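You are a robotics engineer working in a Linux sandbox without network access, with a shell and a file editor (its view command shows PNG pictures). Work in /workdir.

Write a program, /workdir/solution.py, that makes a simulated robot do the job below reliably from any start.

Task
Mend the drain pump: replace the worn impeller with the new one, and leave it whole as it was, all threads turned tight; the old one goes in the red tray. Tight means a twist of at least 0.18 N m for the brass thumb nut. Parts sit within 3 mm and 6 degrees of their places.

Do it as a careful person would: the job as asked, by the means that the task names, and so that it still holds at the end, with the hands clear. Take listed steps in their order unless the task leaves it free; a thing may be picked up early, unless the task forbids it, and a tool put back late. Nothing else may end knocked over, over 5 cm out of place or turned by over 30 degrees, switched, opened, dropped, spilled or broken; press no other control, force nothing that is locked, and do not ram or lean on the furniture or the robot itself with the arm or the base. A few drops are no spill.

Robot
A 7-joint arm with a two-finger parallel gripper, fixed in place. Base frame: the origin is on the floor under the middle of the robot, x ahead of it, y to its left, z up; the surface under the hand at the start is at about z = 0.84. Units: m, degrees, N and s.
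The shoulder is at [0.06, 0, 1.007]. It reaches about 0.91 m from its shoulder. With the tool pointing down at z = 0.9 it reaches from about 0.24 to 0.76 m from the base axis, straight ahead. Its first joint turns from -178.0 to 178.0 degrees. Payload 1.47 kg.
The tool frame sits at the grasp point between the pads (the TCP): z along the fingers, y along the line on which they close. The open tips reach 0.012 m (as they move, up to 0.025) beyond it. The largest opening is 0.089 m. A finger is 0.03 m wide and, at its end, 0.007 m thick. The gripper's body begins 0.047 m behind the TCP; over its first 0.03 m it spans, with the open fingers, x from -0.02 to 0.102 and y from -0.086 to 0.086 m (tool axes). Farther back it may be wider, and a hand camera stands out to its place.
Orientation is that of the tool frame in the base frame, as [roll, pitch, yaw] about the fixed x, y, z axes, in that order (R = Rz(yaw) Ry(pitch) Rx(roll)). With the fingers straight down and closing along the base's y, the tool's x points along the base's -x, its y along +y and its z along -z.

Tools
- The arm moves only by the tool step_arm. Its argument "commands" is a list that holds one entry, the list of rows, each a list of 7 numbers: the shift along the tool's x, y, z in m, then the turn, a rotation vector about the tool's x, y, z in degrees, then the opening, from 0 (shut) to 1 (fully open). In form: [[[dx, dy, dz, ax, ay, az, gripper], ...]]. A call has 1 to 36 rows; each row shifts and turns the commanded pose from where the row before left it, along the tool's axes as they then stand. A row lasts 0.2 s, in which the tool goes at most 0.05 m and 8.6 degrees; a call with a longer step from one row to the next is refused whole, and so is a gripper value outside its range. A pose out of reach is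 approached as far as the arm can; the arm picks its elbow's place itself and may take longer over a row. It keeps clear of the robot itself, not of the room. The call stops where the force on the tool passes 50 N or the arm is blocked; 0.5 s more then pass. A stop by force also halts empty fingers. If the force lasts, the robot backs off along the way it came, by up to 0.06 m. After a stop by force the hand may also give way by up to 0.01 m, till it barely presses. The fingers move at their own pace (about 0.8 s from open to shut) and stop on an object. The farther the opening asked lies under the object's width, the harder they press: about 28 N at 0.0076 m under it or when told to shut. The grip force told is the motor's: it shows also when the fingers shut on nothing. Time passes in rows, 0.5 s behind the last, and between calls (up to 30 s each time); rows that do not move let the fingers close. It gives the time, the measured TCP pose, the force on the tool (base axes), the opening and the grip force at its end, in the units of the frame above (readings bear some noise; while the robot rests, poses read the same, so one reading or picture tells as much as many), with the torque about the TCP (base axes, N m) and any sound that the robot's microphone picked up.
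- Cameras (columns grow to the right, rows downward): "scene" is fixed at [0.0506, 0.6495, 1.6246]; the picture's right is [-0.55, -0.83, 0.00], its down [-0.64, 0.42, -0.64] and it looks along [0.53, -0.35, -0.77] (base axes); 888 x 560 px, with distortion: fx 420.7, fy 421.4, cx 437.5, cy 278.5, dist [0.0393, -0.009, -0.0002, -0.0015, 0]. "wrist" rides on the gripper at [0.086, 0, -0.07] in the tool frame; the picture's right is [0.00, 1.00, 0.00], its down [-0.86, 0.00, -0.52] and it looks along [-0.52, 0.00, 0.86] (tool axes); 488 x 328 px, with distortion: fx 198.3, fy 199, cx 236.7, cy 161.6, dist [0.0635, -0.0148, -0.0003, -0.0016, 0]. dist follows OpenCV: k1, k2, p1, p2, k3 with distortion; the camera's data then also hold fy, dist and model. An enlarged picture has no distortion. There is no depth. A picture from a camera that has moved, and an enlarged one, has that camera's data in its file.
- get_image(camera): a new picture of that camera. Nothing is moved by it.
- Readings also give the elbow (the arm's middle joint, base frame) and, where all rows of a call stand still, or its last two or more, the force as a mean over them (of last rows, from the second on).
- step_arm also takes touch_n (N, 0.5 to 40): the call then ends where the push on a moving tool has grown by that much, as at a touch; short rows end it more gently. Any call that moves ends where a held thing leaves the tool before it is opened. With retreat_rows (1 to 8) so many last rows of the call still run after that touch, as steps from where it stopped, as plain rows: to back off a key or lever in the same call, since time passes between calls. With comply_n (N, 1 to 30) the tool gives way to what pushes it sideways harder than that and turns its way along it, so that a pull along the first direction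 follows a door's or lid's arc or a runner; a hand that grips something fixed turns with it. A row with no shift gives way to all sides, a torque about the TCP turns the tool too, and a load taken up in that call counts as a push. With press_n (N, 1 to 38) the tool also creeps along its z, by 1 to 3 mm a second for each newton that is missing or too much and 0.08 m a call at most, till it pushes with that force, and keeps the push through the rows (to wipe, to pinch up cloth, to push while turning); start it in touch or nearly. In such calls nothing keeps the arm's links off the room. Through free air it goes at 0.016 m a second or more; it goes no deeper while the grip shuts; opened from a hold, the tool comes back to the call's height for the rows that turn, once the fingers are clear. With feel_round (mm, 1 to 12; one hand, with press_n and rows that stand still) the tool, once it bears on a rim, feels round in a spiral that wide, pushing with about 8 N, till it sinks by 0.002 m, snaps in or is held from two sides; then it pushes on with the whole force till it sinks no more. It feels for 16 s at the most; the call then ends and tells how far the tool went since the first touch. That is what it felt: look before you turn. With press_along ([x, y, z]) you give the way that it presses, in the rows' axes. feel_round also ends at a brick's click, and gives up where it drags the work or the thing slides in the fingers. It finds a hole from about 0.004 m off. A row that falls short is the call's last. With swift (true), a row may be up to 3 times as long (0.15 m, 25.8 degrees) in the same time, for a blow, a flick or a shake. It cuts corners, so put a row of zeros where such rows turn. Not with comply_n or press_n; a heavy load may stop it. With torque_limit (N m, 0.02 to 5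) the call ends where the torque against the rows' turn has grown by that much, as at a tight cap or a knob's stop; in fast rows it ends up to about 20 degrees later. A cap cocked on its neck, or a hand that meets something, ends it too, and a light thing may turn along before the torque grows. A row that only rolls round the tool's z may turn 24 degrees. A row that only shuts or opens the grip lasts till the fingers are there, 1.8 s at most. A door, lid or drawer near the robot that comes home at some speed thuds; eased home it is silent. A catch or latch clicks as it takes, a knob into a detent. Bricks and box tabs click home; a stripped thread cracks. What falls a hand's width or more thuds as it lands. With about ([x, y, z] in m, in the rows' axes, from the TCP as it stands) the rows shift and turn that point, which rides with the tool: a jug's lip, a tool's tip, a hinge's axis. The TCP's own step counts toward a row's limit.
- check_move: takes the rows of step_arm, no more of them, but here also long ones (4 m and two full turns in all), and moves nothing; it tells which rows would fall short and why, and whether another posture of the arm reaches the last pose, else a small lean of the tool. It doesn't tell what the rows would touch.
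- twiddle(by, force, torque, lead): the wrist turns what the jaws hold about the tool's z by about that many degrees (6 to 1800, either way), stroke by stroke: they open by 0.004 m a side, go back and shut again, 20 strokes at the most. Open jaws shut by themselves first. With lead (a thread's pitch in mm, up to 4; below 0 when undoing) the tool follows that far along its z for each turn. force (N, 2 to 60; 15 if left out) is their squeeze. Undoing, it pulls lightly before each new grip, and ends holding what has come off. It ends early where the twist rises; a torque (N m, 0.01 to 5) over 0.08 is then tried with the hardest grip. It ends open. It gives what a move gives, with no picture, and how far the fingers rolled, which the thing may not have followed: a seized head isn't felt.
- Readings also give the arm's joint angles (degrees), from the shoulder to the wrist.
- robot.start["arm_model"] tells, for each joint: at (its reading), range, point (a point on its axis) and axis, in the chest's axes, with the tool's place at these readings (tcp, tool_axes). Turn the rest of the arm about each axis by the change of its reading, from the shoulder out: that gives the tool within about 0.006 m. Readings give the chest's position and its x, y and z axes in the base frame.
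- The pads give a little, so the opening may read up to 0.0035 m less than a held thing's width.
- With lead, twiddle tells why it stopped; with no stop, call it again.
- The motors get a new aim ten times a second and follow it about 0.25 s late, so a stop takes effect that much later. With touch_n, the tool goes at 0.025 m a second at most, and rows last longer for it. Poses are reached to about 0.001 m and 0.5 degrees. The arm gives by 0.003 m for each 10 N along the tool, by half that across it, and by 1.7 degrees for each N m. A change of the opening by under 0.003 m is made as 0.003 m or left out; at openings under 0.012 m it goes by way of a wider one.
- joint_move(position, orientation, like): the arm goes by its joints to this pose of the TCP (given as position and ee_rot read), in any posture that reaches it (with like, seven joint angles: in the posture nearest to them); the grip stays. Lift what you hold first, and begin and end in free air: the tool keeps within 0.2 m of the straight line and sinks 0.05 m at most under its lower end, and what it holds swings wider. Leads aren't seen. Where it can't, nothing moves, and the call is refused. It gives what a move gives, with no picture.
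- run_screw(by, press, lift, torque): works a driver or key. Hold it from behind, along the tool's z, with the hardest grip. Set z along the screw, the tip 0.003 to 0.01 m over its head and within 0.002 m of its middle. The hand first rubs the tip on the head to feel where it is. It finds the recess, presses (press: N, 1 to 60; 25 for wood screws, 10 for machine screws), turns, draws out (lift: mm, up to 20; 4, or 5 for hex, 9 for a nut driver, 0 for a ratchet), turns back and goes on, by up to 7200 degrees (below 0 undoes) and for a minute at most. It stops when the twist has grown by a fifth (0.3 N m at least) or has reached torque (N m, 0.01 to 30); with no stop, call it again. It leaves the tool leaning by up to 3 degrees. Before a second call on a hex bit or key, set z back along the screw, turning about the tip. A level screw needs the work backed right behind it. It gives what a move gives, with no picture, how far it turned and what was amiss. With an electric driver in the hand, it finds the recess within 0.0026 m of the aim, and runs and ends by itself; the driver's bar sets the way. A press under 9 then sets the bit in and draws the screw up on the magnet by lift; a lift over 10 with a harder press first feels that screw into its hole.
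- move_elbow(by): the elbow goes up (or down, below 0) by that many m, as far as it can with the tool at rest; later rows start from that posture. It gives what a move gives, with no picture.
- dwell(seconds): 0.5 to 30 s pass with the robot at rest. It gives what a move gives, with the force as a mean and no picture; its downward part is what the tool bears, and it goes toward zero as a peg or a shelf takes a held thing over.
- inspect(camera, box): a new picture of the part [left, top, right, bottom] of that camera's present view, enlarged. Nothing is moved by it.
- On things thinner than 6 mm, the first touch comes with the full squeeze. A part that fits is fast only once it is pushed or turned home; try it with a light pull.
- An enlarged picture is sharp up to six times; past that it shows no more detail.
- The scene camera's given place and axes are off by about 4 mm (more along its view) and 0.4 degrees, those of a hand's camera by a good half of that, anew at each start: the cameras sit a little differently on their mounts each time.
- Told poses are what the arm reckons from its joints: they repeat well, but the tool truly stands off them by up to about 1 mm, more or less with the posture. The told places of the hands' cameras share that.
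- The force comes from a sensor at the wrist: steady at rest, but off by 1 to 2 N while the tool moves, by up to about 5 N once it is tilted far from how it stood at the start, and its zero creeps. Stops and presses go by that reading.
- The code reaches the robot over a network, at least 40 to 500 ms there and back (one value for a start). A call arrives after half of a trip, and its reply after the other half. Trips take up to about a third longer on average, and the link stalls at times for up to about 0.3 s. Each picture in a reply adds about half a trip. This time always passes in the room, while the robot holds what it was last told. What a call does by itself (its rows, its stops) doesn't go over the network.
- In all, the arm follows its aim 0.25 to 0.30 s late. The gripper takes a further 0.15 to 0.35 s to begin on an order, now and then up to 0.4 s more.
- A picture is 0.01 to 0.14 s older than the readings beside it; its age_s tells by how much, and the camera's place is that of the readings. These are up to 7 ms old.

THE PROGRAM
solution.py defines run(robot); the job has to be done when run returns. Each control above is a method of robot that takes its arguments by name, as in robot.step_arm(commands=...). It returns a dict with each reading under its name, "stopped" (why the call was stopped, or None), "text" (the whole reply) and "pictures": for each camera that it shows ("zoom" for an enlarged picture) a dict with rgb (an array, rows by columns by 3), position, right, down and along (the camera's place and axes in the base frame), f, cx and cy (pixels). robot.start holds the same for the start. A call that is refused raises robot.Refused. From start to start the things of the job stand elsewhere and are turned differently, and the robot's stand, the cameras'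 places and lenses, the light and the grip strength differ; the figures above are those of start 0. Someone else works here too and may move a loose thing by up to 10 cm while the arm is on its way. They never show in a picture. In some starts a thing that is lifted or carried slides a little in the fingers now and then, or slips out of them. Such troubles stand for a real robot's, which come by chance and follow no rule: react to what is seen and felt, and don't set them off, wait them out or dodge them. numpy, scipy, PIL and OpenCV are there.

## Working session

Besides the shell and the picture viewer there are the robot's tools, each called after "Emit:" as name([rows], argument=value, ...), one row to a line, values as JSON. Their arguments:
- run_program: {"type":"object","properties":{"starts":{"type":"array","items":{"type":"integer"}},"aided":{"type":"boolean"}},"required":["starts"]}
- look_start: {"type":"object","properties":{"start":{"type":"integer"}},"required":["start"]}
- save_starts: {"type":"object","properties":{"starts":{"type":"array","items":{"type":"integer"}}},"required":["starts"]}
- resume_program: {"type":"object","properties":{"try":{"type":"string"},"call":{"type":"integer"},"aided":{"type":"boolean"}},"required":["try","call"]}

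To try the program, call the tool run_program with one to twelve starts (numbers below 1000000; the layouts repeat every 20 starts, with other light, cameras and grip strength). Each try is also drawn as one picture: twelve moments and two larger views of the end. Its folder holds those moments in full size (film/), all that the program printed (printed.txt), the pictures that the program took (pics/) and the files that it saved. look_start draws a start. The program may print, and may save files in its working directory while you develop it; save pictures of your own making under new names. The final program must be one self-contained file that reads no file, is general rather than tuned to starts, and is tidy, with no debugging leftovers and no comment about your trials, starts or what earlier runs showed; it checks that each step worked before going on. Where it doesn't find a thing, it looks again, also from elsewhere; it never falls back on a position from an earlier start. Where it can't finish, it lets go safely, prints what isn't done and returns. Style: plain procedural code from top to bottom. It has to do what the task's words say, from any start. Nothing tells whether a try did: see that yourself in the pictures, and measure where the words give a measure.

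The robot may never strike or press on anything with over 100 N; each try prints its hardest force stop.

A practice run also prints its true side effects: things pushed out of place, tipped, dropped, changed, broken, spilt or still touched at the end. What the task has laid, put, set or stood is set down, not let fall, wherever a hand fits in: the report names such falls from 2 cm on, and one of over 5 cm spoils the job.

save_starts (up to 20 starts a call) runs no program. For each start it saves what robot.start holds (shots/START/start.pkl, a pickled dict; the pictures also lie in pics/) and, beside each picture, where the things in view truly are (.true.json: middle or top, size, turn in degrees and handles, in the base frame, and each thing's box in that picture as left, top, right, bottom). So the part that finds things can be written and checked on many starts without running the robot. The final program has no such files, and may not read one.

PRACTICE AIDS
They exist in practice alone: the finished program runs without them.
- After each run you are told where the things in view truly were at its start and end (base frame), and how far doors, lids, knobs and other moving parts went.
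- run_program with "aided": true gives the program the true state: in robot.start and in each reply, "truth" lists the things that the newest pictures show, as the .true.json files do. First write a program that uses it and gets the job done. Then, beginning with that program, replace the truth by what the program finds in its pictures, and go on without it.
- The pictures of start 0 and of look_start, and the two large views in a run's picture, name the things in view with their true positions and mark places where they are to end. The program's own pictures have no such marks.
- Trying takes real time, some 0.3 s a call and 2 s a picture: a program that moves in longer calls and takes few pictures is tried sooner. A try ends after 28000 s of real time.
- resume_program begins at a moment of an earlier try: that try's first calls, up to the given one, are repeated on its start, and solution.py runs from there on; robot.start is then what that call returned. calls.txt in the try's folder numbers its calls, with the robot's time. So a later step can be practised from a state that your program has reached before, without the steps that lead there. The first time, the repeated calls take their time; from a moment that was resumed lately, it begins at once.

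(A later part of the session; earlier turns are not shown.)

```bash
cd /workdir/dev; cat p3_arm.py
```

```text
# ---------------------------------------------------------------- the arm

arm = SimpleNamespace()  # the last readings, the pose last asked for, the camera's error, what is held
job = SimpleNamespace()  # the pump's pose and the parts

WIDE = 0.089     # largest opening
TRAVEL = 0.19    # height of the TCP over the bench at which it passes over the pump
WRIST = 158.0    # the last joint is used up to this angle, either way
PITCH = 0.001    # of the studs' thread
TIGHT = 0.26     # twist to reach on a nut, N m


def note(reply):
    arm.tool = pose(reply['position'])
    arm.tool[:3, :3] = Rotation.from_euler('xyz', reply['ee_rot'], degrees=True).as_matrix()
    arm.wrist, arm.width = reply['joint angles'][6], reply['grip_width']
    arm.force, arm.twist = np.array(reply['wrist_force']), reply['torque'][2]


def pointing_down(position, heading):
    """A tool pose; at heading 180 the camera is ahead of the fingers, at 90 it is to their right."""
    return pose(position, heading) @ np.diag([-1.0, 1, -1, 1])


def wrist_for(T):
    return wrap(180 - yaw_of(T) + bearing(T))


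def tip_reach(width):
    """How far the finger tips stand beyond the TCP at this opening."""
    return float(np.interp(width, [0, 0.015, 0.03, 0.045, 0.06, 0.075, WIDE],
                           [0.0242, 0.025, 0.0249, 0.0235, 0.0208, 0.0173, 0.0121]))


def step(moves, **options):
    """Runs shifts and turns along the tool's axes, one a row; tells whether a stop cut them short."""
    for first in range(0, len(moves), 36):
        batch = moves[first:first + 36]
        rows = [[*map(float, m[:3]), *map(float, np.degrees(m[3:])), arm.opening / WIDE] for m in batch]
        reply = arm.robot.step_arm(commands=[rows], **options)
        note(reply)
        for move in batch:
            arm.aim = nudged(arm.aim, move)
        slack = between(arm.tool, arm.aim)
        astray = np.linalg.norm(slack[:3]) > 0.0015 or np.linalg.norm(slack[3:]) > 0.015
        if reply['stopped'] or (astray and np.linalg.norm(arm.force) < 3):
            arm.aim = arm.tool
        if arm.held and arm.width < arm.held_width - 0.004:
            part, arm.held = arm.held, None
            if not part.mounted:
                part.pose = pose([*arm.tool[:2, 3], job.pump[2, 3]], yaw_of(arm.tool @ arm.grasp))
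            raise Trouble(f'the {part.name} slipped out of the fingers')
        if reply['stopped']:
            return True
    return False


def glide(goal, stride=0.04, **options):
    """Takes the tool straight to a pose, turning the way the wrist allows; tells whether it was stopped."""
    start = arm.aim
    turn = arm.wrist - wrist_for(goal) + wrap(bearing(goal) - bearing(start))
    turn += wrap(yaw_of(goal) - yaw_of(start) - turn)
    lean = between(pose(yaw=turn) @ start, goal) * [0, 0, 0, 1, 1, 1]
    way = goal[:3, 3] - start[:3, 3]
    n = int(max(np.linalg.norm(way) / stride, (abs(turn) + np.degrees(np.linalg.norm(lean))) / 8)) + 1
    path = [nudged(pose(yaw=turn * k / n) @ start, lean * k / n) for k in range(n + 1)]
    for k, T in enumerate(path):
        T[:3, 3] = start[:3, 3] + way * k / n
    return step([between(A, B) for A, B in zip(path, path[1:])], **options)


def move(goal, stride=0.04, **options):
    """A glide that has to arrive."""
    if glide(goal, stride, **options):
        raise Trouble('the hand met something on its way')
    if np.linalg.norm(arm.tool[:3, 3] - goal[:3, 3]) > 0.008:
        raise Trouble('a place is out of reach')


def lift(height, stride=0.04, **options):
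    """Takes the tool up (down, below 0) from where it is aimed; tells whether it was stopped."""
    n = int(abs(height) / stride) + 1
    return step([np.r_[arm.aim[2, :3] * height / n, 0, 0, 0]] * n, **options)


def settle(goal, tolerance=0.00035):
    """Brings the tool onto a nearby pose more exactly than a single move does."""
    move(goal, 0.004)
    for _ in range(6):
        miss = between(arm.tool, goal)
        if np.linalg.norm(miss * [1, 1, 0.3, 0.05, 0.05, 0.05]) < tolerance:
            return
        step([0.7 * miss])


def rise():
    """Takes the tool up to the height for travel."""
    height = job.pump[2, 3] + TRAVEL - arm.aim[2, 3]
    if height > 0.004 and lift(height, 0.025):
        raise Trouble('the hand caught on something while rising')


def travel(T, heading, height=TRAVEL):
    rise()
    move(pointing_down([*T[:2, 3], job.pump[2, 3] + height], heading))


def roll(angle, stride=23.5, lead=0.0, **options):
    """Turns the tool about its axis (tightening, above 0), following a thread; tells whether it was stopped."""
    n = int(abs(angle) / stride) + 1
    return step([np.array([0, 0, lead * angle / 360, 0, 0, np.radians(angle)]) / n] * n, **options)


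def set_opening(width):
    if width > 0:
        arm.held = None
    if width != arm.opening:
        arm.opening = width
        step([np.zeros(6)])


# ---------------------------------------------------------------- looking

def finger_solids():
    end, half = tip_reach(arm.width) + 0.001, arm.width / 2
    return [carry_solid(arm.tool, np.array([[1, 0, 0, 0.016], [-1, 0, 0, 0.016], [0, 0, 1, end],
                                            [0, -side, 0, 0.0008 - half], [0, side, 0.5, half + 0.008 + 0.5 * end]]))
            for side in (-1, 1)]


def look(points, margin, past_held=True):
    """A picture by the hand's camera, enlarged to what lies within margin (m) of some points."""
    corners = points[:, None] + margin * np.array([[1, 0, 0], [-1, 0, 0], [0, 1, 0], [0, -1, 0]])
    size = np.array(arm.lens.rgb.shape[1::-1])
    pixels = project(arm.lens, corners.reshape(-1, 3), arm.tool @ arm.mount)
    middle = np.clip((pixels.min(0) + pixels.max(0)) / 2, 40, size - 40)
    low, high = np.clip(pixels.min(0), 0, middle - 40), np.clip(pixels.max(0), middle + 40, size)
    picture = arm.robot.inspect(camera='wrist', box=[int(v) for v in (*low, *high)])['pictures']['zoom']
    screens = finger_solids()
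    if arm.held and past_held:
        screens += [carry_solid(arm.tool @ arm.grasp, solid) for solid in arm.held.shape.solids]
    return view_of(picture, arm.error, screens)


def confirmed(view, shape, T, share):
    return share > 0.6 and painted(view, shape, T) > 0.3


def recognise(view, shape, guess, reach, swing):
    """The pose of an upright thing near a guess, or None; it keeps its height unless that is plainly off."""
    rough = search(view, shape, guess, reach, swing)[0]
    T, share, _ = fit([view], shape, rough, UPRIGHT)
    if abs(T[2, 3] - guess[2, 3]) < 0.0045:
        T, share, _ = fit([view], shape, rough, LEVEL)
    return T if confirmed(view, shape, T, share) else None


def measure(shape, guess, reach=0.008, swing=10.0):
    return recognise(look(carry(guess, shape.points), reach), shape, guess, reach, swing)


def examine(shape, guess):
    """Goes over a place and looks for a thing there."""
    travel(guess, pick_heading(guess, facing(90), 15, facing(90)))
    return measure(shape, guess, 0.025, 180)


def sightings(view, shape, guess, reach):
    """Poses within reach of a guess at which a picture seems to show a thing, the likeliest first."""
    fits = [fit([view], shape, T, UPRIGHT, 0.004)[:2] for T in search(view, shape, guess, reach, count=4)]
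    fits.sort(key=lambda f: -f[1] - painted(view, shape, f[0]))
    return [raised(T, guess[2, 3] - T[2, 3]) for T, share in fits if confirmed(view, shape, T, share + 0.05)]


def find(name, shape, guess, taken=()):
    """Looks for a thing where it should be, then round there, then over the whole work place."""
    def mine(T):
        return T is not None and all(apart(T, other) > 0.015 for other in taken)

    T = examine(shape, guess)
    if mine(T):
        return T
    stations = [job.pump @ pose([x, y, 0]) for x in (-0.2, 0.02, 0.2) for y in (-0.22, 0, 0.22)]
    for station in [guess] + sorted(stations, key=lambda s: apart(s, guess)):
        station = pose([*station[:2, 3], job.pump[2, 3]], yaw_of(guess))
        travel(within_reach(station), bearing(station) + 180, 0.3)
        for sighting in filter(mine, sightings(look(station[None, :3, 3], 0.16), shape, station, 0.14)):
            T = examine(shape, sighting)
            if mine(T):
                return T
    raise Trouble(f'the {name} is nowhere to be seen')


def within_reach(T):
    distance = np.linalg.norm(T[:2, 3])
    return pose([*T[:2, 3] * np.clip(distance, 0.3, 0.7) / distance, T[2, 3]], yaw_of(T))


def facing(heading):
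    """A heading given along the pump's axes, in the base frame."""
    return yaw_of(job.pump) + heading


def pump_shape():
    return assembly([(MOTOR, pose())] + [(p.shape, p.seat) for p in job.parts if p.mounted and p is not arm.held])


def keep_pump(T):
    """Takes over a new pose of the pump, which stays on the bench and faces the way it did."""
    if T is None:
        raise Trouble('the pump is not where it was')
    turn = yaw_of(job.pump) - yaw_of(T)
    job.pump = raised(T @ pose(yaw=turn - wrap(turn, 180)), job.pump[2, 3] - T[2, 3])


def visit_pump():
    keep_pump(find('pump', pump_shape(), job.pump))


def hand_points(opening):
    """Points on the underside of the fingers and of the gripper's body, in the tool frame."""
    end, half = tip_reach(opening), opening / 2
    fingers = [(x, side * (half + out), end - up) for x in (-0.015, 0, 0.015) for side in (-1, 1)
               for out, up in ((0, 0), (0.008, 0), (0.016, 0.02), (0.03, 0.045))]
    body = [(x, y, -0.047) for x in np.linspace(-0.025, 0.105, 7) for y in np.linspace(-0.086, 0.086, 9)]
    return np.array(fingers + body)


def room_for(tool, part):
    """How far the hand, coming down to this pose for a part, stays from the pump and the other parts."""
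    points = carry(tool, hand_points(part.opening))
    others = [(pump_shape(), job.pump)] + [(p.shape, p.pose) for p in job.parts if not p.mounted and p is not part]
    return min(outside(carry_solid(T, solid)[:-1], points).min() for shape, T in others for solid in shape.solids)


def pick_heading(T, heading, period, liked, part=None):
    """Of the headings a period apart, the one nearest the liked one that the wrist reaches and that leaves room."""
    def cost(option):
        tool = pointing_down(T[:3, 3] + [0, 0, part.grip if part else 0], option)
        squeeze = max(0.0, 0.008 - room_for(tool, part)) if part else 0.0
        return abs(wrap(option - liked)) + 1e4 * (abs(wrist_for(tool)) > WRIST + 8) + 5e4 * squeeze

    return min(heading + np.arange(0, 360, period), key=cost)


def free_spot(part):
    """Looks at the bench round a part's parking place and gives the nearest bare spot."""
    wanted = job.pump @ pose([*part.parking, 0])
    stand = wanted @ pose([0.05, 0, 0])
    travel(within_reach(stand), pick_heading(stand, facing(0), 90, facing(90)))
    view = look(wanted[None, :3, 3], 0.16)
    centre, cell, half = wanted[:3, 3], 0.002, 90
    rgb, valid = plan_view(view, centre, half, cell)
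    busy = np.linalg.norm(np.dstack(gradients(rgb)), axis=-1) > 0.06
    x, y = np.meshgrid(*[np.arange(-half, half + 1) * cell] * 2)
    cells = np.c_[x.ravel(), y.ravel(), np.zeros(x.size)] + centre
    seen = valid.ravel() & unhidden(view.screens, cells, view.camera[:3, 3])
    seen = cv2.erode(seen.reshape(x.shape).astype(np.uint8), np.ones((9, 9))).ravel() > 0
    clutter = np.where(seen, busy.ravel(), 0.004)
    for other in job.parts:
        if not other.mounted and other is not part:
            clutter[np.linalg.norm(cells - other.pose[:3, 3], axis=1) < min(0.03, other.shape.radius + 0.005)] = 1

    def cost(spot):
        local = np.abs(carry(np.linalg.inv(spot), cells))
        under = (local[:, 0] < part.opening / 2 + 0.02) & (local[:, 1] < part.shape.radius + 0.012)
        room = room_for(pointing_down(spot[:3, 3] + [0, 0, part.grip], facing(90)), part)
        return clutter[under].mean() + 0.1 * apart(spot, wanted) + (room < 0.012) + 10 * apart(spot, within_reach(spot))

    return min([wanted @ pose([dx, dy, 0]) for dx in (-0.02, 0, 0.02, 0.04, 0.06) for dy in np.arange(-5, 6) * 0.02], key=cost)
```

```bash
cd /workdir/dev; cat p4_job.py
```

```text
# ---------------------------------------------------------------- taking, carrying and fitting a part

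def part_of(name, shape, seat, grip, opening, width, entry, parking=None, heading=90, period=180, push=0.0):
    """seat: its foot in the pump's frame; grip: height of the TCP over its foot; opening and width: of the
    fingers round it and on it; entry: height over its seat at which it meets its studs or shaft; parking: where it
    waits, in the pump's frame; heading and period: how the hand may stand to it; push: N, for a push fit."""
    return SimpleNamespace(name=name, shape=shape, seat=pose(seat), grip=grip, opening=opening, width=width, entry=entry,
                           parking=parking, heading=heading, period=period, push=push, mounted=True, pose=None)


def locate(part):
    """Finds a part from above, on the pump or on the bench."""
    if part.mounted:
        visit_pump()
        T = measure(part.shape, job.pump @ part.seat, 0.006, 180)
        if T is not None:
            return T
        part.mounted, part.pose = False, job.pump
    twins = [p.pose for p in job.parts if p.shape is part.shape and p is not part and not p.mounted]
    part.pose = find(part.name, part.shape, part.pose, twins)
    return part.pose


def approach(part):
    """Brings the open fingers round a part, looking on the way; gives the part's pose."""
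    T = locate(part)
    wanted = facing(90) if part.shape.period == 0 else yaw_of(T) + part.heading
    heading = pick_heading(T, wanted, part.period, facing(part.heading + 10), None if part.mounted else part)
    offset = heading - yaw_of(T)

    def hand_at(height):
        return pointing_down(T[:3, 3] + [0, 0, part.grip + height], heading if part.shape.period == 0 else yaw_of(T) + offset)

    set_opening(part.opening)
    travel(T, heading)
    views = []
    for height in (0.06, 0.03, 0.0):
        if height < 0.05 or not part.mounted:
            move(hand_at(height), touch_n=5)
            views.append(look(carry(T, part.shape.points), 0.008))
            before, T = T, recognise(views[-1], part.shape, T, 0.008, 10)
            if T is None or (height == 0 and apart(T, before) > 0.004):
                raise Trouble(f'the {part.name} is not where it was')
    from_all, share, _ = fit(views, part.shape, T, UPRIGHT)
    if share > 0.6 and abs(from_all[2, 3] - T[2, 3]) > 0.0018:
        T = from_all
    settle(hand_at(0))
    return T


def shut_on(part):
    set_opening(0)
    if abs(arm.width - part.width) > 0.004:
        set_opening(part.opening)
        raise Trouble(f'the fingers did not close on the {part.name}')
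    arm.held, arm.held_width = part, arm.width


def clasp(part):
    """Grips a part and notes how it lies between the fingers."""
    T = approach(part)
    shut_on(part)
    closer, share, _ = fit([look(carry(T, part.shape.points), 0.006, past_held=False)], part.shape, T, LEVEL)
    T = closer if share > 0.6 else T
    arm.grasp = arm.first_grasp = np.linalg.inv(arm.tool) @ T
    if part.mounted:
        part.seat = pose(part.seat[:3, 3], yaw_of(T) - yaw_of(job.pump))


def check_grasp():
    """Looks how the held part lies in the fingers now; tells whether it is still gripped well."""
    shape, before = arm.held.shape, arm.tool @ arm.grasp
    view = look(carry(before, shape.points), 0.01, past_held=False)
    T, share = max([fit([view], shape, start, FREE, 0.003)[:2] for start in (before, search(view, shape, before, 0.012, 12)[0])],
                   key=lambda f: f[1])
    if share < 0.6:
        return False
    arm.grasp = np.linalg.inv(arm.tool) @ T
    slide = between(arm.first_grasp, arm.grasp)
    if np.linalg.norm(slide[:3]) > 0.003 or np.linalg.norm(slide[3:5]) > 0.09:
        return False
    if shape.radius < 0.03:
        arm.grasp = np.linalg.inv(arm.tool) @ fit([view], shape, arm.tool @ arm.first_grasp, LEVEL)[0]
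        return apart(arm.grasp, arm.first_grasp) < 0.001
    return True


def tool_for(goal, liked=90):
    """The tool pose that holds the part at a goal, or at one that looks the same."""
    offset = yaw_of(arm.grasp)
    period = arm.held.shape.period
    heading = pick_heading(goal, yaw_of(goal) + offset, period, facing(liked)) if period else facing(liked)
    tool = pose(goal[:3, 3], heading - offset) @ np.linalg.inv(arm.grasp)
    if arm.held.shape.radius > 0.03 and lean_of(tool) < 6:
        return tool
    tool = pointing_down([0, 0, 0], heading)
    return pose(goal[:3, 3] - carry(tool, arm.grasp[:3, 3])) @ tool


def foot_height():
    return (arm.tool @ arm.grasp)[2, 3]


def set_down(goal, liked=90):
    """Lowers the held part onto a surface till it touches, lets go and looks that it stands there."""
    part = arm.held
    travel(goal, yaw_of(tool_for(goal, liked)))
    move(tool_for(raised(goal, 0.03), liked), touch_n=4)
    check_grasp()
    move(tool_for(raised(goal, 0.008), liked), 0.004, touch_n=3)
    if not lift(-0.018, 0.0015, touch_n=2.5):
        raise Trouble(f'nothing takes the weight of the {part.name}')
    T = arm.tool @ arm.grasp
    part.pose = pose([*T[:2, 3], goal[2, 3]], yaw_of(T))
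    set_opening(part.opening)
    lift(0.035, touch_n=6)
    T = measure(part.shape, part.pose)
    if T is None:
        raise Trouble(f'the {part.name} does not stand where it was put')
    part.pose = T


def take(part):
    """Takes a part off the pump or off the bench, unless it is in the hand."""
    if arm.held is part:
        return
    if part.mounted and part.shape is NUT:
        unscrew(part)
    else:
        clasp(part)
    if part.mounted and part.push:
        lift(0.02, 0.002, touch_n=40)
    if lift(part.entry + 0.008 if part.mounted else 0.03, 0.004, touch_n=10):
        set_opening(part.opening)
        raise Trouble(f'the {part.name} does not come away')
    part.mounted, part.pose = False, arm.tool @ arm.grasp


def park(part):
    take(part)
    set_down(free_spot(part))


def offer(part, nudge):
    """Holds a part just over its studs or shaft, lined up by looking at both; gives the height of its seat."""
    for _ in range(4):
        take(part)
        visit_pump()
        move(tool_for(job.pump @ raised(part.seat, part.entry + 0.008), part.heading), touch_n=4)
        keep_pump(measure(pump_shape(), job.pump))
        if check_grasp():
            break
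        set_down(free_spot(part))
    else:
        raise Trouble(f'the {part.name} keeps sliding in the fingers')
    return job.pump @ pose([*nudge, part.entry + 0.0025]) @ part.seat


def nudge_of(part):
    """Each new try at a fit starts a little elsewhere."""
    part.tries = getattr(part, 'tries', -1) + 1
    angle = 2.4 * part.tries
    return np.array([np.cos(angle), np.sin(angle)]) * (0.0 if part.tries < 2 else 0.0007)


def over_seat(part):
    """How far the held part's foot is above its seat."""
    return foot_height() - (job.pump @ part.seat)[2, 3]


def check_seated(part):
    """Lets go of a part on the pump and looks that it lies on its seat."""
    part.mounted = True
    set_opening(part.opening)
    lift(0.035, touch_n=6)
    seat = job.pump @ part.seat
    T = measure(part.shape, seat)
    if T is None or np.linalg.norm(T[:3, 3] - seat[:3, 3]) > 0.003:
        raise Trouble(f'the {part.name} does not lie on its seat')


def slide_on(part):
    """Slides the chamber, the plate or the cover down over both studs."""
    settle(tool_for(offer(part, nudge_of(part))))
    if lift(-0.0075, 0.001, touch_n=3):
        lift(0.008)
        raise Trouble(f'the {part.name} missed the studs')
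    for _ in range(4):
        if over_seat(part) > 0.006:
            lift(0.005 - over_seat(part), 0.003, touch_n=7)
        if over_seat(part) < 0.008:
            lift(-0.004 - over_seat(part), 0.0015, touch_n=4)
        if over_seat(part) < 0.002:
            return check_seated(part)
        lift(0.002)
        keep_pump(measure(pump_shape(), job.pump))
        check_grasp()
        settle(tool_for(job.pump @ raised(part.seat, over_seat(part))))
    lift(part.entry + 0.008 - over_seat(part), 0.004, touch_n=10)
    raise Trouble(f'the {part.name} jams on the studs')


def push_on(part):
    """Pushes the impeller or the cap onto the shaft, then presses it home with the finger tips."""
    settle(tool_for(offer(part, nudge_of(part)), part.heading))
    if lift(-0.004, 0.001, touch_n=3) and over_seat(part) > part.entry - 0.002 and part.entry > 0.01:
        lift(0.008)
        raise Trouble(f'the {part.name} missed the shaft')
    lift(-0.012 - over_seat(part), 0.0015, touch_n=part.push)
    part.mounted = True
    set_opening(part.opening)
    top = (job.pump @ part.seat)[2, 3] + part.top
    lift(top + 0.05 - arm.tool[2, 3], touch_n=6)
    set_opening(part.straddle)
    settle(pointing_down([*job.pump[:2, 3], top + 0.05], yaw_of(arm.tool)))
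    for force in (30, 40):
        lift(-0.045, 0.0015, touch_n=force)
        proud = arm.tool[2, 3] - tip_reach(part.straddle) - top
        lift(top + 0.05 - arm.tool[2, 3])
        if proud < 0.0015:
            return check_seated(part)
    raise Trouble(f'the {part.name} does not go home')


# ---------------------------------------------------------------- the nuts

def regrip(nut, wrist):
    """Opens the fingers round a nut on its stud, turns the wrist to an angle and grips again."""
    set_opening(nut.opening)
    roll(wrist - arm.wrist)
    T = job.pump @ raised(nut.seat, nut.undone)
    settle(pointing_down(T[:3, 3] + [0, 0, nut.grip], yaw_of(arm.aim)), 0.0005)
    arm.idle_force, arm.idle_twist = arm.force, arm.twist
    shut_on(nut)
    arm.grasp = arm.first_grasp = np.linalg.inv(arm.tool) @ T


def turn_nut(nut, angle, stride=23.5, **options):
    """Turns the gripped nut along its thread; tells whether the twist stopped it."""
    wrist = arm.wrist
    stopped = roll(angle, stride, PITCH, **options)
    nut.undone = max(0.0, nut.undone - PITCH * (arm.wrist - wrist) / 360)
    return stopped


def on_thread():
    """Pulls lightly at the gripped nut; tells whether the thread holds it."""
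    for _ in range(3):
        step([np.array([0, 0, -0.0018, 0, 0, 0]), np.zeros(6), np.zeros(6)])
        if arm.force[2] < arm.idle_force[2] - 2.5:
            return True
    return False


def twist_hard(nut, angle, torque):
    """Turns a nut with the gripper's hardest squeeze."""
    regrip(nut, 0.0)
    arm.held, arm.opening = None, nut.width + 0.008
    note(arm.robot.twiddle(by=angle, force=60, torque=torque, lead=float(np.sign(angle) * PITCH * 1000)))
    arm.aim = arm.tool


def reach_nut(nut):
    """Brings the open fingers round a nut on its stud and notes how far it stands off its seat."""
    T = approach(nut)
    if not nut.mounted:
        raise Trouble(f'the {nut.name} is not on its stud')
    nut.undone = max(0.0, T[2, 3] - (job.pump @ nut.seat)[2, 3])


def unscrew(nut):
    reach_nut(nut)
    for _ in range(12):
        regrip(nut, WRIST)
        turn_nut(nut, -2 * WRIST)
        if abs(arm.twist - arm.idle_twist) > 0.1:
            twist_hard(nut, -60, 1.0)
        elif not on_thread():
            return
    raise Trouble(f'the {nut.name} does not come off')


def start_nut(nut):
    """Sets a nut on its stud and turns it till the thread has caught."""
    goal = raised(offer(nut, nudge_of(nut)), 0.003)
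    roll(-WRIST - arm.wrist)
    settle(tool_for(goal, yaw_of(arm.aim) - yaw_of(job.pump)))
    arm.idle_force = arm.force
    if not lift(-0.013, 0.001, touch_n=2.5):
        raise Trouble(f'the {nut.name} missed its stud')
    nut.undone = over_seat(nut)
    lift(-0.0007)
    turn_nut(nut, WRIST - arm.wrist, torque_limit=0.1)
    if not on_thread():
        raise Trouble(f'the {nut.name} did not catch the thread')
    nut.mounted = True


def screw_on(nut):
    if nut.mounted:
        reach_nut(nut)
    else:
        start_nut(nut)
    for _ in range(12):
        regrip(nut, -WRIST)
        if turn_nut(nut, 2 * WRIST, torque_limit=0.1):
            return check_seated(nut)
    raise Trouble(f'the {nut.name} turns without end')


def tighten(nut):
    reach_nut(nut)
    for _ in range(4):
        regrip(nut, 60.0)
        turn_nut(nut, 40, 2.5, torque_limit=TIGHT)
        if arm.twist - arm.idle_twist > TIGHT - 0.04:
            return check_seated(nut)
        twist_hard(nut, 90, TIGHT)
    raise Trouble(f'the {nut.name} does not get tight')


# ---------------------------------------------------------------- the job

def begin(robot):
    """Reads the start and lists the parts."""
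    arm.robot, arm.held, arm.opening, arm.error = robot, None, WIDE, np.zeros(6)
    note(robot.start)
    arm.aim = arm.tool
    arm.lens = view_of(robot.start['pictures']['wrist'])
    arm.mount = np.linalg.inv(arm.tool) @ arm.lens.told
    job.pump = pose([0.5, 0, 0.84])
    job.nuts = [part_of(f'{side} nut', NUT, (0, y, 0.123), 0.033, 0.037, 0.0263, 0.009, (-0.14, 1.5 * y), period=15)
                for side, y in (('left', 0.048), ('right', -0.048))]
    job.cover = part_of('cover', COVER, (0, 0, 0.117), 0.035, 0.036, 0.022, 0.012, (-0.225, -0.14))
    job.plate = part_of('wear plate', PLATE, (0, 0, 0.111), 0.0222, 0.07, 0.058, 0.018, (-0.225, 0))
    job.chamber = part_of('chamber', CHAMBER, (0, 0, 0.084), 0.03, 0.07, 0.056, 0.045, (-0.225, 0.145))
    job.cap = part_of('cap', CAP, (0, 0, 0.098), 0.0267, 0.03, 0.016, 0.006, (-0.14, 0), period=15, push=24)
    job.worn = part_of('worn impeller', WORN, (0, 0, 0.081), 0.0288, 0.05, 0.036, 0.022, (-0.14, -0.14), push=24)
    job.new = part_of('new impeller', NEW, (0, 0, 0.081), 0.03, 0.046, 0.0275, 0.022, (-0.14, 0.14), 135, 90, 24)
    job.cap.top, job.cap.straddle, job.new.top, job.new.straddle = 0.012, 0.0, 0.016, 0.013
    job.new.mounted, job.new.pose = False, job.pump
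    job.parts = [*job.nuts, job.cover, job.plate, job.chamber, job.cap, job.worn, job.new]


def spot_pump():
    """Finds the pump in the scene camera's picture, or else with the hand's camera from high up."""
    shape, bench = pump_shape(), job.pump[2, 3]
    view = view_of(arm.robot.get_image(camera='scene')['pictures']['scene'])
    yield from sightings(view, shape, pose([0.5, 0, bench]), 0.42)
    for side in (0, 35, -35, 70, -70):
        station = pose(yaw=side) @ pose([0.55, 0, bench])
        travel(station, side + 180, 0.38)
        yield from sightings(look(station[None, :3, 3], 0.3), shape, station, 0.22)


def survey():
    """Finds the pump, feels its height, and learns from three sides how the hand's camera sits."""
    shape = pump_shape()
    for T in spot_pump():
        T = pose(T[:3, 3], bearing(T) + wrap(yaw_of(T) - bearing(T), 180))
        above = pointing_down(T[:3, 3] + [0, 0, 0.32], yaw_of(T) + 180)
        try:
            note(arm.robot.joint_move(position=[float(v) for v in above[:3, 3]],
                                      orientation=[float(v) for v in Rotation.from_matrix(above[:3, :3]).as_euler('xyz', degrees=True)],
                                      like=[float(bearing(T)), 10, 0, 90, 0, 90, float(wrist_for(above))]))
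            arm.aim = arm.tool
        except arm.robot.Refused:
            move(above)
        found = measure(shape, T, 0.04)
        if found is not None:
            break
    else:
        raise Trouble('the pump is nowhere to be seen')
    job.pump = found
    set_opening(0)
    boss = job.pump[2, 3] + 0.143 + tip_reach(0)
    move(pointing_down([*job.pump[:2, 3], boss + 0.025], facing(180)), touch_n=4)
    if not lift(-0.045, 0.0015, touch_n=2.5):
        raise Trouble('the pump is not where it was')
    job.pump = raised(job.pump, arm.tool[2, 3] - boss)
    rise()
    set_opening(WIDE)
    views = []
    for heading, height in ((180, 0.26), (270, TRAVEL), (180, TRAVEL), (90, TRAVEL)):
        travel(job.pump, facing(heading), height)
        views.append(look(carry(job.pump, shape.points), 0.008))
    T, error = job.pump, arm.error
    for reach in (0.006, 0.002):
        T, share, error = fit(views, shape, T, LEVEL, reach, error)
    if share < 0.6:
        raise Trouble('the pictures of the pump do not agree')
    job.pump, arm.error = T, error
    job.new.pose = job.pump @ pose([0, 0.2, 0.004])
    job.tray = job.pump @ pose([-0.03, -0.2, 0])


def discard(part):
    """Sets the worn impeller down in the red tray."""
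    take(part)
    job.tray = find('red tray', TRAY, job.tray)
    set_down(raised(job.tray, 0.004), 180)
    if apart(part.pose, job.tray) > 0.03:
        raise Trouble(f'the {part.name} is not in the tray')


def fit_impeller(part):
    part.seat = job.worn.seat
    push_on(part)


def withdraw():
    """Takes the hand clear and looks that the pump is whole."""
    set_opening(WIDE)
    visit_pump()
    travel(job.pump, facing(180), 0.32)


def attempt(action, *things):
    """Does a step, and after trouble does it again; tells whether it got done."""
    for _ in range(10):
        try:
            action(*things)
            return True
        except (Trouble, arm.robot.Refused) as trouble:
            print(f'Trouble: {trouble}.')
    return False


def give_up():
    """Puts down what is held and takes the hand clear."""
    if arm.held and not arm.held.mounted:
        attempt(park, arm.held)
    set_opening(WIDE)
    attempt(rise)


def run(robot):
    begin(robot)
    steps = [('find the pump', survey)]
    steps += [(f'take off the {part.name}', park, part) for part in (*job.nuts, job.cover, job.plate, job.chamber, job.cap)]
    steps += [('put the worn impeller in the red tray', discard, job.worn),
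              ('fit the new impeller', fit_impeller, job.new),
              ('push on the cap', push_on, job.cap)]
    steps += [(f'put back the {part.name}', slide_on, part) for part in (job.chamber, job.plate, job.cover)]
    steps += [(f'screw on the {nut.name}', screw_on, nut) for nut in job.nuts]
    steps += [(f'tighten the {nut.name}', tighten, nut) for nut in job.nuts]
    steps += [('check the pump', withdraw)]
    for done, (_, action, *things) in enumerate(steps):
        if not attempt(action, *things):
            give_up()
            print('Not done: ' + '; '.join(words for words, *_ in steps[done:]) + '.')
            return
    print('The pump is mended.')
```

```bash
cd /workdir/dev; cat build.py debug.py vt.py tools.py; ls /workdir /workdir/runs | head -80
```

```text
"""build.py [final | RUN STEP [LAST]] ; env LAST=k stops before step k"""
import sys, pickle, os
src = ''.join(open(f'/workdir/dev/{f}.py').read() for f in ('p0_head', 'p1_shapes', 'p2_vision', 'p3_arm', 'p4_job'))
a = sys.argv[1:]
if a != ['final']:
    last = int(os.environ.get('LAST', 99)); res = (0, '', last)
    if a:
        s = pickle.load(open(f'/workdir/runs/{a[0]}/state{int(a[1]):02d}.pkl', 'rb')); s['arm']['lens'].rgb = None
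        res = (int(a[1]), pickle.dumps(s).hex(), last); print('resume at call', s['calls'])
    src += f'\n\nRESUME = {res!r}\n' + open('/workdir/dev/debug.py').read()
open('/workdir/solution.py', 'w').write(src)


# ================================================================ development logging
import pickle as _pk, os as _os, time as _time
_L = open('log.txt', 'w', buffering=1)
_D = SimpleNamespace(calls=0, t=0.0, truth={}, step=0, text='')
def _log(*a): print('%4d %6.1f' % (_D.calls, _D.t), *a, file=_L)
def _pp(T): return 'None' if T is None else '(%.1f %.1f %.1f | %.1f l%.1f)' % (*(T[:3, 3] * 1000), yaw_of(T), lean_of(T))
_names = {id(NUT): 'nut', id(COVER): 'cover', id(PLATE): 'plate', id(CHAMBER): 'chamber', id(CAP): 'cap', id(NEW): 'new', id(WORN): 'worn', id(TRAY): 'scrap'}
def _nm(shape): return _names.get(id(shape), 'motor')
def _truth(shape, T):
    key = _nm(shape); c = [t for t in _D.truth if key in t['name'] and 'centre' in t]
    if not c or T is None: return ''
    t = min(c, key=lambda t: np.linalg.norm(np.array(t['centre'][:2]) - T[:2, 3]))
    return 'TRUE %s %s y%s t%s' % (t['centre'][:2], t.get('foot_top_z'), t['yaw'] + 90, t.get('tilt'))
class _Robot:
    def __init__(s, r): s.r = r; s.start = r.start; s.Refused = r.Refused
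    def __getattr__(s, name):
        def call(**kw):
            _D.calls += 1
            try: r = getattr(s.r, name)(**kw)
            except s.r.Refused as e:
                _log('REFUSED', name, str(e)[:300]); raise
            _D.t = r.get('time', _D.t)
            if r.get('pictures'): _D.truth = r.get('truth', [])
            extra = [l[:260] for l in r['text'].split('\n') if not l.startswith(('time', 'position', 'ee_rot', 'wrist_force', 'torque:', 'grip_width', 'gripper_force', 'joint', 'elbow', 'chest'))]
            if name not in ('inspect', 'get_image'):
                opts = {k: v for k, v in kw.items() if k != 'commands'} if name != 'joint_move' else ''
                _log('   .', name[:4], len(kw.get('commands', [[]])[0]), opts or '', 'p', [round(v * 1000, 1) for v in r['position']], 'q7', r['joint angles'][6], 'F', r['wrist_force'], 'Tz', r['torque'][2], 'w', r['grip_width'], 'STOP' if r['stopped'] else '', extra or '')
            return r
        return call
_look = look
def look(points, margin, past_held=True):
    v = _look(points, margin, past_held); v.n = _D.calls
    _pk.dump(dict(told=v.told, camera=v.camera, screens=v.screens, f=v.f, centre=v.centre, tool=arm.tool, width=arm.width, truth=_D.truth), open('v%04d.pkl' % v.n, 'wb'))
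    return v
_fit = fit
def fit(views, shape, T, freedom, reach=0.002, error=None):
    out = _fit(views, shape, T, freedom, reach, error)
    _log('  fit', _nm(shape), 'L' if freedom is LEVEL else 'U' if freedom is UPRIGHT else 'F', _pp(out[0]), 'q%.2f p%.2f' % (out[1], painted(views[0], shape, out[0])), _truth(shape, out[0]), '' if error is None else np.round(out[2] * 1000, 1))
    return out
_check_grasp = check_grasp
def check_grasp():
    ok = _check_grasp(); s = between(arm.first_grasp, arm.grasp)
    _log(' grasp', arm.held.name, ok, _pp(arm.grasp), 'slide', np.round(s[:3] * 1000, 1), np.round(np.degrees(s[3:]), 1))
    return ok
_Trouble_init = Trouble.__init__
def _ti(s, *a): _log('TROUBLE', *a); Exception.__init__(s, *a)
Trouble.__init__ = _ti
_attempt = attempt
def attempt(action, *things):
    k = _D.step; _D.step += 1
    if k < RESUME[0]: return True
    if RESUME[0] and k == RESUME[0]: _restore()
    if k >= RESUME[2]: return True
    _log('STEP', k, action.__name__, [p.name for p in things], 'cpu %.0f' % _time.process_time())
    _pk.dump(_state(), open('state%02d.pkl' % k, 'wb'))
    return _attempt(action, *things)
def _state():
    return dict(calls=_D.calls, arm={k: v for k, v in vars(arm).items() if k not in ('robot', 'held')}, held=arm.held and job.parts.index(arm.held),
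                job={k: v for k, v in vars(job).items() if isinstance(v, np.ndarray)}, parts=[{k: v for k, v in vars(p).items() if k in ('seat', 'mounted', 'pose', 'tries')} for p in job.parts])
def _restore():
    s = _pk.loads(bytes.fromhex(RESUME[1])); _D.calls = s['calls']
    vars(arm).update(s['arm']); vars(job).update(s['job'])
    arm.lens.rgb = np.zeros((328, 488, 3), np.float32)
    for p, d in zip(job.parts, s['parts']): vars(p).update(d)
_begin = begin
def begin(robot):
    if RESUME[0]:
        robot.start['pictures'] = {'wrist': dict(rgb=np.zeros((328, 488, 3)), right=[1, 0, 0], down=[0, 1, 0], along=[0, 0, 1], position=[0, 0, 0], f=1, cx=0, cy=0)}
    _begin(_Robot(robot))
import pickle, time, json
from tools import tile, save, start, truth
for f in ('p0_head','p1_shapes','p2_vision'): exec(open(f'/workdir/dev/{f}.py').read())
np.set_printoptions(precision=2, suppress=True, linewidth=170)
def draw(v, shape, T, k=1.5, im=None):
    if im is None: im = cv2.resize(np.clip(v.rgb,0,255).astype(np.uint8), None, fx=k, fy=k, interpolation=cv2.INTER_CUBIC)
    s = visible(v, shape, T, shape.points)
    for p in project(v, carry(T, shape.points[s])): cv2.circle(im, tuple(int(round(x*16)) for x in (p+0.5)*k-0.5), 12, (255,0,255), -1, cv2.LINE_AA, 4)
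    return im
def pp(T): return '%s yaw %.2f lean %.2f' % (T[:3,3]*1000, yaw_of(T), lean_of(T))
WHOLE=assembly([(MOTOR,pose()),(CHAMBER,pose([0,0,.084])),(PLATE,pose([0,0,.111])),(COVER,pose([0,0,.117])),(NUT,pose([0,.048,.123])),(NUT,pose([0,-.048,.123]))])
import glob
def getv(run,n):
    d=pickle.load(open(f'/workdir/runs/{run}/v{n:04d}.pkl','rb'))
    f=glob.glob(f'/workdir/runs/{run}/pics/*{n:03d}_zoom.png'); f=[x for x in f if int(x.split('/')[-1].split('_')[0])==n][0]
    raw=cv2.imread(f)[...,::-1]
    return SimpleNamespace(rgb=cv2.GaussianBlur(raw.astype(np.float32),(0,0),0.8),raw=raw,dist=np.zeros(5),**d)
import numpy as np, cv2, json, pickle
def project(pic, P):
    P = np.asarray(P, float)
    d = P - pic['position']
    x, y, z = d @ pic['right'], d @ pic['down'], d @ pic['along']
    x = x / z; y = y / z
    if pic.get('dist') is not None:
        k1, k2, p1, p2, k3 = pic['dist']
        r2 = x*x + y*y
        k = 1 + k1*r2 + k2*r2**2 + k3*r2**3
        x, y = x*k + 2*p1*x*y + p2*(r2+2*x*x), y*k + p1*(r2+2*y*y) + 2*p2*x*y
    return np.stack([pic['f']*x + pic['cx'], pic.get('fy', pic['f'])*y + pic['cy']], -1)
def ortho(pic, c, yaw, z, half, res):
    a = np.radians(yaw); ex = np.array([np.cos(a), np.sin(a), 0]); ey = np.array([-np.sin(a), np.cos(a), 0])
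    u = np.arange(-half[0], half[0], res); v = np.arange(half[1], -half[1], -res)
    U, V = np.meshgrid(u, v)
    P = np.array([c[0], c[1], z]) + U[..., None]*ex + V[..., None]*ey
    uv = project(pic, P).astype(np.float32)
    return cv2.remap(pic['rgb'], uv[..., 0], uv[..., 1], cv2.INTER_LINEAR)
def truth(s):
    t = {}
    for c in ('scene', 'wrist'):
        for x in json.load(open(f'/workdir/shots/{s}/pics/000_{c}.true.json'))['things']:
            t[x['name']] = x
    return t
def start(s): return pickle.load(open(f'/workdir/shots/{s}/start.pkl', 'rb'))
def tile(ims, n):
    h = max(i.shape[0] for i in ims); w = max(i.shape[1] for i in ims)
    ims = [np.pad(i, ((0, h-i.shape[0]), (0, w-i.shape[1]), (0, 0))) for i in ims]
    while len(ims) % n: ims.append(np.zeros_like(ims[0]))
    return np.vstack([np.hstack(ims[i:i+n]) for i in range(0, len(ims), n)])
def save(name, rgb): cv2.imwrite('/workdir/pics/' + name + '.png', np.ascontiguousarray(rgb[..., ::-1]))
def load(run, name):
    r = pickle.load(open(f'/workdir/runs/{run}/{name}.pkl', 'rb'))
    return list(r['pictures'].values())[0]
def grid(im, half, res, every=0.01):
    im = im.copy(); h, w = im.shape[:2]
    for k in np.arange(-20, 21):
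        u = int(round((half[0] + k*every) / res)); v = int(round((half[1] - k*every) / res))
        col = (255, 0, 255) if k == 0 else (0, 255, 255)
        if 0 <= u < w: im[::4, u] = col
        if 0 <= v < h: im[v, ::4] = col
    return im
/workdir:
dev
pics
runs
shots
solution.py
start0

/workdir/runs:
002_start1
003_start0
004_start0
005_start0
006_start0
007_start0
008_start1
008_start13
008_start16
008_start5
009_start0
010_start0
011_start0
012_start0
013_start0
013_start5
014_start0
014_start13
014_start5
```

```bash
cd /workdir/runs; ls 014_start5 | head -30; ls 014_start5/pics | head -20; ls 014_start5/pics | wc -l; ls 014_start5/v*.pkl | wc -l; head -30 014_start5/calls.txt; grep -n "STEP\|TROUBLE" 014_start5/log.txt | head -40
```

```text
calls.txt
film
film.png
log.txt
pics
printed.txt
solution.py
state00.pkl
state01.pkl
state02.pkl
state03.pkl
state04.pkl
state05.pkl
state06.pkl
state07.pkl
state08.pkl
v0003.pkl
v0010.pkl
v0012.pkl
v0014.pkl
v0016.pkl
v0018.pkl
v0019.pkl
v0023.pkl
v0025.pkl
v0102.pkl
v0105.pkl
v0110.pkl
v0113.pkl
v0114.pkl
000_scene.json
000_scene.png
000_wrist.json
000_wrist.png
001_scene.json
001_scene.png
004_zoom.json
004_zoom.png
013_zoom.json
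013_zoom.png
016_zoom.json
016_zoom.png
018_zoom.json
018_zoom.png
021_zoom.json
021_zoom.png
023_zoom.json
023_zoom.png
024_zoom.json
024_zoom.png
178
86
1 0.1 s get_image
2 5.4 s joint_move
3 5.5 s inspect
4 7.8 s step_arm
5 13.5 s step_arm
6 17.9 s step_arm
7 18.8 s step_arm
8 20.6 s step_arm
9 21.6 s step_arm
10 21.7 s inspect
11 24.7 s step_arm
12 24.8 s inspect
13 27.9 s step_arm
14 28.0 s inspect
15 31.0 s step_arm
16 31.1 s inspect
17 32.6 s step_arm
18 32.7 s inspect
19 33.2 s inspect
20 34.9 s step_arm
21 35.9 s step_arm
22 36.7 s step_arm
23 36.8 s inspect
24 38.7 s step_arm
25 38.8 s inspect
26 39.7 s step_arm
27 40.5 s step_arm
28 41.3 s step_arm
29 42.1 s step_arm
30 43.0 s step_arm
1:   0    0.0 STEP 0 survey [] cpu 1
20:  16   31.0 STEP 1 park ['left nut'] cpu 4
123: 110  171.7 STEP 2 park ['right nut'] cpu 5
214: 192  304.4 STEP 3 park ['cover'] cpu 6
247: 217  334.9 STEP 4 park ['wear plate'] cpu 7
286: 248  373.1 STEP 5 park ['chamber'] cpu 8
320: 274  410.4 STEP 6 park ['cap'] cpu 10
356: 301  446.0 STEP 7 discard ['worn impeller'] cpu 10
394: 328  482.5 TROUBLE the worn impeller slipped out of the fingers
409: 335  493.0 TROUBLE a place is out of reach
424: 342  503.8 TROUBLE a place is out of reach
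439: 349  514.7 TROUBLE a place is out of reach
454: 356  525.2 TROUBLE a place is out of reach
469: 363  535.4 TROUBLE a place is out of reach
484: 370  546.0 TROUBLE a place is out of reach
499: 377  556.5 TROUBLE a place is out of reach
514: 384  566.9 TROUBLE a place is out of reach
529: 391  577.2 TROUBLE a place is out of reach
531: 392  579.2 STEP 8 rise [] cpu 35
```

```bash
cd /workdir/runs; awk '/STEP 7 /,0' 014_start5/log.txt | cut -c1-260 | head -70
```

```text
 301  446.0 STEP 7 discard ['worn impeller'] cpu 10
 302  447.9    . step 6  p [410.7, -211.8, 1030.3] q7 104.0 F [-0.4, -0.7, -0.5] Tz -0.03 w 0.0297  
 303  450.1    . step 4  p [495.8, -324.4, 1030.6] q7 98.0 F [-0.5, -0.2, 0.0] Tz -0.02 w 0.0297  
 304  450.1   fit motor U (495.0 -325.7 840.8 | -45.3 l0.1) q0.97 p1.00 TRUE [0.495, -0.325] [0.84, 0.969] y-45.0 t0 
 304  450.1   fit motor L (495.1 -325.7 840.5 | -45.3 l0.1) q0.97 p1.00 TRUE [0.495, -0.325] [0.84, 0.969] y-45.0 t0 
 305  450.1   fit worn U (494.8 -325.8 922.6 | -45.4 l0.1) q0.97 p0.96 TRUE [0.495, -0.325] [0.921, 0.937] y-45.0 t0 
 305  450.1   fit worn L (495.2 -325.5 921.6 | -45.4 l0.1) q0.98 p0.96 TRUE [0.495, -0.325] [0.921, 0.937] y-45.0 t0 
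 306  452.2    . step 1  p [495.7, -324.5, 1030.5] q7 98.0 F [-0.6, -0.3, -0.2] Tz -0.02 w 0.0496  ['mean force: [-0.59, -0.29, -0.2]']
 307  453.0    . step 1  p [495.7, -324.5, 1030.5] q7 98.0 F [-0.8, -0.4, -0.2] Tz -0.02 w 0.0496  
 308  455.6    . step 2 {'touch_n': 5} p [495.5, -324.6, 980.8] q7 97.9 F [-0.6, -0.2, 0.3] Tz -0.01 w 0.0496  
 309  455.6   fit worn U (494.9 -325.3 922.6 | -45.5 l0.2) q0.97 p0.96 TRUE [0.495, -0.325] [0.921, 0.937] y-45.0 t0 
 309  455.6   fit worn L (495.2 -325.1 922.0 | -45.5 l0.2) q0.97 p0.96 TRUE [0.495, -0.325] [0.921, 0.937] y-45.0 t0 
 310  457.6    . step 1 {'touch_n': 5} p [495.4, -324.9, 950.9] q7 97.7 F [-0.4, -0.3, -0.1] Tz -0.01 w 0.0496  
 311  457.6   fit worn U (494.9 -325.5 922.7 | -45.4 l0.2) q0.90 p0.78 TRUE [0.495, -0.325] [0.921, 0.937] y-45.0 t0 
 311  457.6   fit worn L (495.1 -325.4 922.4 | -45.4 l0.2) q0.90 p0.77 TRUE [0.495, -0.325] [0.921, 0.937] y-45.0 t0 
 311  457.6   fit worn U (495.0 -325.4 922.6 | -45.4 l0.2) q0.89 p0.96 TRUE [0.495, -0.325] [0.921, 0.937] y-45.0 t0 
 312  458.7    . step 1  p [495.4, -324.8, 951.2] q7 97.7 F [-0.5, -0.3, 0.0] Tz -0.01 w 0.0496  
 313  459.5    . step 1  p [495.4, -324.8, 951.1] q7 97.7 F [-0.5, -0.2, 0.1] Tz -0.01 w 0.0496  
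 314  461.1    . step 1  p [495.0, -326.0, 951.1] q7 97.8 F [-0.6, -0.1, -0.1] Tz -0.01 w 0.0496  
 315  462.0    . step 1  p [495.1, -326.1, 951.2] q7 98.0 F [-0.4, -0.5, 0.3] Tz -0.02 w 0.0496  
 316  462.8    . step 1  p [495.1, -325.6, 951.2] q7 97.9 F [-0.6, -0.2, 0.0] Tz -0.02 w 0.0496  
 317  464.2    . step 1  p [495.0, -325.6, 951.3] q7 98.0 F [-0.9, 0.1, 0.3] Tz -0.02 w 0.0361  ['mean force: [-0.78, -0.07, 0.17]']
 318  464.2   fit worn L (494.9 -325.6 922.5 | -45.4 l0.2) q0.88 p0.76 TRUE [0.495, -0.325] [0.921, 0.937] y-45.0 t0 
 319  467.2    . step 11 {'touch_n': 40} p [494.7, -325.8, 974.2] q7 98.0 F [-0.6, -0.2, 0.1] Tz -0.02 w 0.0361  
 320  469.4    . step 8 {'touch_n': 10} p [494.5, -325.3, 1000.7] q7 98.0 F [-0.5, -0.2, -0.1] Tz -0.02 w 0.0361  
 321  470.4    . step 2  p [494.1, -324.9, 1029.1] q7 98.0 F [-0.5, -0.2, -0.2] Tz -0.03 w 0.0361  
 322  472.2    . step 6  p [332.2, -445.5, 1028.9] q7 74.8 F [-0.7, -0.2, -0.2] Tz -0.02 w 0.0361  
 323  472.2   fit scrap U (351.8 -442.3 840.3 | -45.2 l0.1) q0.53 p1.00  
 323  472.2   fit scrap L (351.8 -442.3 840.2 | -45.2 l0.1) q0.53 p1.00  
 324  475.4    . step 11  p [332.8, -445.3, 1140.2] q7 -6.7 F [-0.8, -0.3, -0.6] Tz -0.02 w 0.0361  
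 325  475.4   fit scrap U (352.9 -442.8 842.8 | -45.3 l0.0) q0.93 p1.00  
 325  475.4   fit scrap U (338.6 -442.8 840.6 | 44.6 l0.0) q0.53 p1.00  
 325  475.4   fit scrap U (352.0 -455.7 839.2 | -45.3 l0.0) q0.48 p1.00  
 325  475.4   fit scrap U (367.2 -440.1 837.8 | -45.5 l0.0) q0.40 p1.00  
 326  479.1    . step 11  p [354.0, -442.4, 1031.1] q7 76.6 F [-0.8, 0.0, 0.1] Tz -0.02 w 0.0361  
 327  479.1   fit scrap U (351.0 -441.7 842.5 | -45.3 l0.0) q0.61 p1.00  
 327  479.1   fit scrap L (351.4 -441.9 840.3 | -45.2 l0.0) q0.57 p1.00  
 328  482.5    . step 11  p [353.9, -494.8, 1140.3] q7 -6.0 F [-0.8, -0.3, -0.2] Tz -0.03 w 0.0 STOP ['heard: thud, thud', 'stopped in row 11: the held thing left the tool; the commanded pose is now the measured one']
 328  482.5 TROUBLE the worn impeller slipped out of the fingers
 329  485.3    . step 11  p [354.1, -494.7, 1030.0] q7 72.3 F [-0.7, -0.4, -0.2] Tz -0.01 w 0.0  ['heard: thud']
 330  485.3   fit worn U (329.4 -516.1 839.5 | 100.5 l0.0) q0.14 p0.09  
 330  485.3   fit worn L (329.3 -516.1 840.4 | 99.3 l0.0) q0.14 p0.15  
 331  488.6    . step 11  p [353.9, -494.7, 1139.8] q7 -6.7 F [-0.8, -0.3, 0.0] Tz -0.02 w 0.0  
 332  488.6   fit worn U (415.0 -388.9 840.3 | 91.4 l0.0) q0.42 p0.41  
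 332  488.6   fit worn U (400.7 -374.5 840.0 | 97.4 l0.0) q0.42 p0.35  
 332  488.6   fit worn U (407.2 -381.4 840.4 | -4.2 l0.0) q0.41 p0.42  
 332  488.6   fit worn U (424.5 -398.8 840.3 | 83.3 l0.0) q0.38 p0.40  
 333  490.6    . step 1  p [352.9, -495.1, 1139.7] q7 -6.7 F [-0.8, -0.1, -0.2] Tz -0.02 w 0.0  
 334  490.6   fit worn U (414.8 -387.7 839.7 | -10.8 l0.0) q0.49 p0.43  
 334  490.6   fit worn U (401.2 -374.0 839.8 | 93.1 l0.0) q0.42 p0.38  
 334  490.6   fit worn U (407.5 -381.6 840.2 | 83.6 l0.0) q0.34 p0.44  
 334  490.6   fit worn U (424.3 -398.3 840.4 | -5.1 l0.0) q0.37 p0.38  
 335  493.0    . step 3  p [376.3, -513.3, 1138.8] q7 -5.5 F [-0.9, -0.1, -0.1] Tz -0.01 w 0.0  ['out of reach, approached as far as the arm can: row 2 (row 2: the arm is stretched; short by 0.034 m and 1.0 degrees)']
 335  493.0 TROUBLE a place is out of reach
 336  495.8    . step 11  p [353.6, -494.7, 1030.6] q7 71.8 F [-0.8, -0.4, -0.1] Tz -0.02 w 0.0  
 337  495.8   fit worn U (328.4 -515.3 839.9 | 95.6 l0.0) q0.15 p0.12  
 337  495.8   fit worn L (328.2 -515.3 840.4 | 95.6 l0.0) q0.16 p0.11  
 338  499.1    . step 11  p [353.5, -494.6, 1139.7] q7 -7.0 F [-0.7, -0.1, -0.2] Tz -0.01 w 0.0  
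 339  499.1   fit worn U (416.1 -389.9 839.8 | -12.3 l0.0) q0.40 p0.43  
 339  499.1   fit worn U (402.0 -375.5 839.8 | 102.5 l0.0) q0.41 p0.36  
 339  499.1   fit worn U (407.9 -381.7 839.9 | -1.2 l0.0) q0.37 p0.41  
 339  499.1   fit worn U (424.8 -399.4 840.4 | -7.3 l0.0) q0.34 p0.38  
 340  501.2    . step 1  p [352.2, -494.3, 1140.0] q7 -7.1 F [-0.8, -0.3, 0.0] Tz -0.02 w 0.0  
 341  501.2   fit worn U (414.3 -388.5 840.7 | -7.4 l0.0) q0.42 p0.46  
 341  501.2   fit worn U (408.1 -380.9 840.0 | -0.6 l0.0) q0.40 p0.46  
 341  501.2   fit worn U (401.5 -374.6 839.7 | 94.3 l0.0) q0.36 p0.40  
 341  501.2   fit worn U (406.0 -390.7 839.9 | 87.7 l0.0) q0.35 p0.47  
 342  503.8    . step 3  p [376.5, -513.1, 1139.2] q7 -5.6 F [-0.9, -0.1, -0.1] Tz -0.01 w 0.0  ['out of reach, approached as far as the arm can: row 2 (row 2: the arm is stretched; short by 0.033 m and 1.0 degrees)']
 342  503.8 TROUBLE a place is out of reach
 343  506.6    . step 11  p [353.9, -494.3, 1029.8] q7 72.9 F [-0.9, 0.0, 0.1] Tz -0.02 w 0.0  
```

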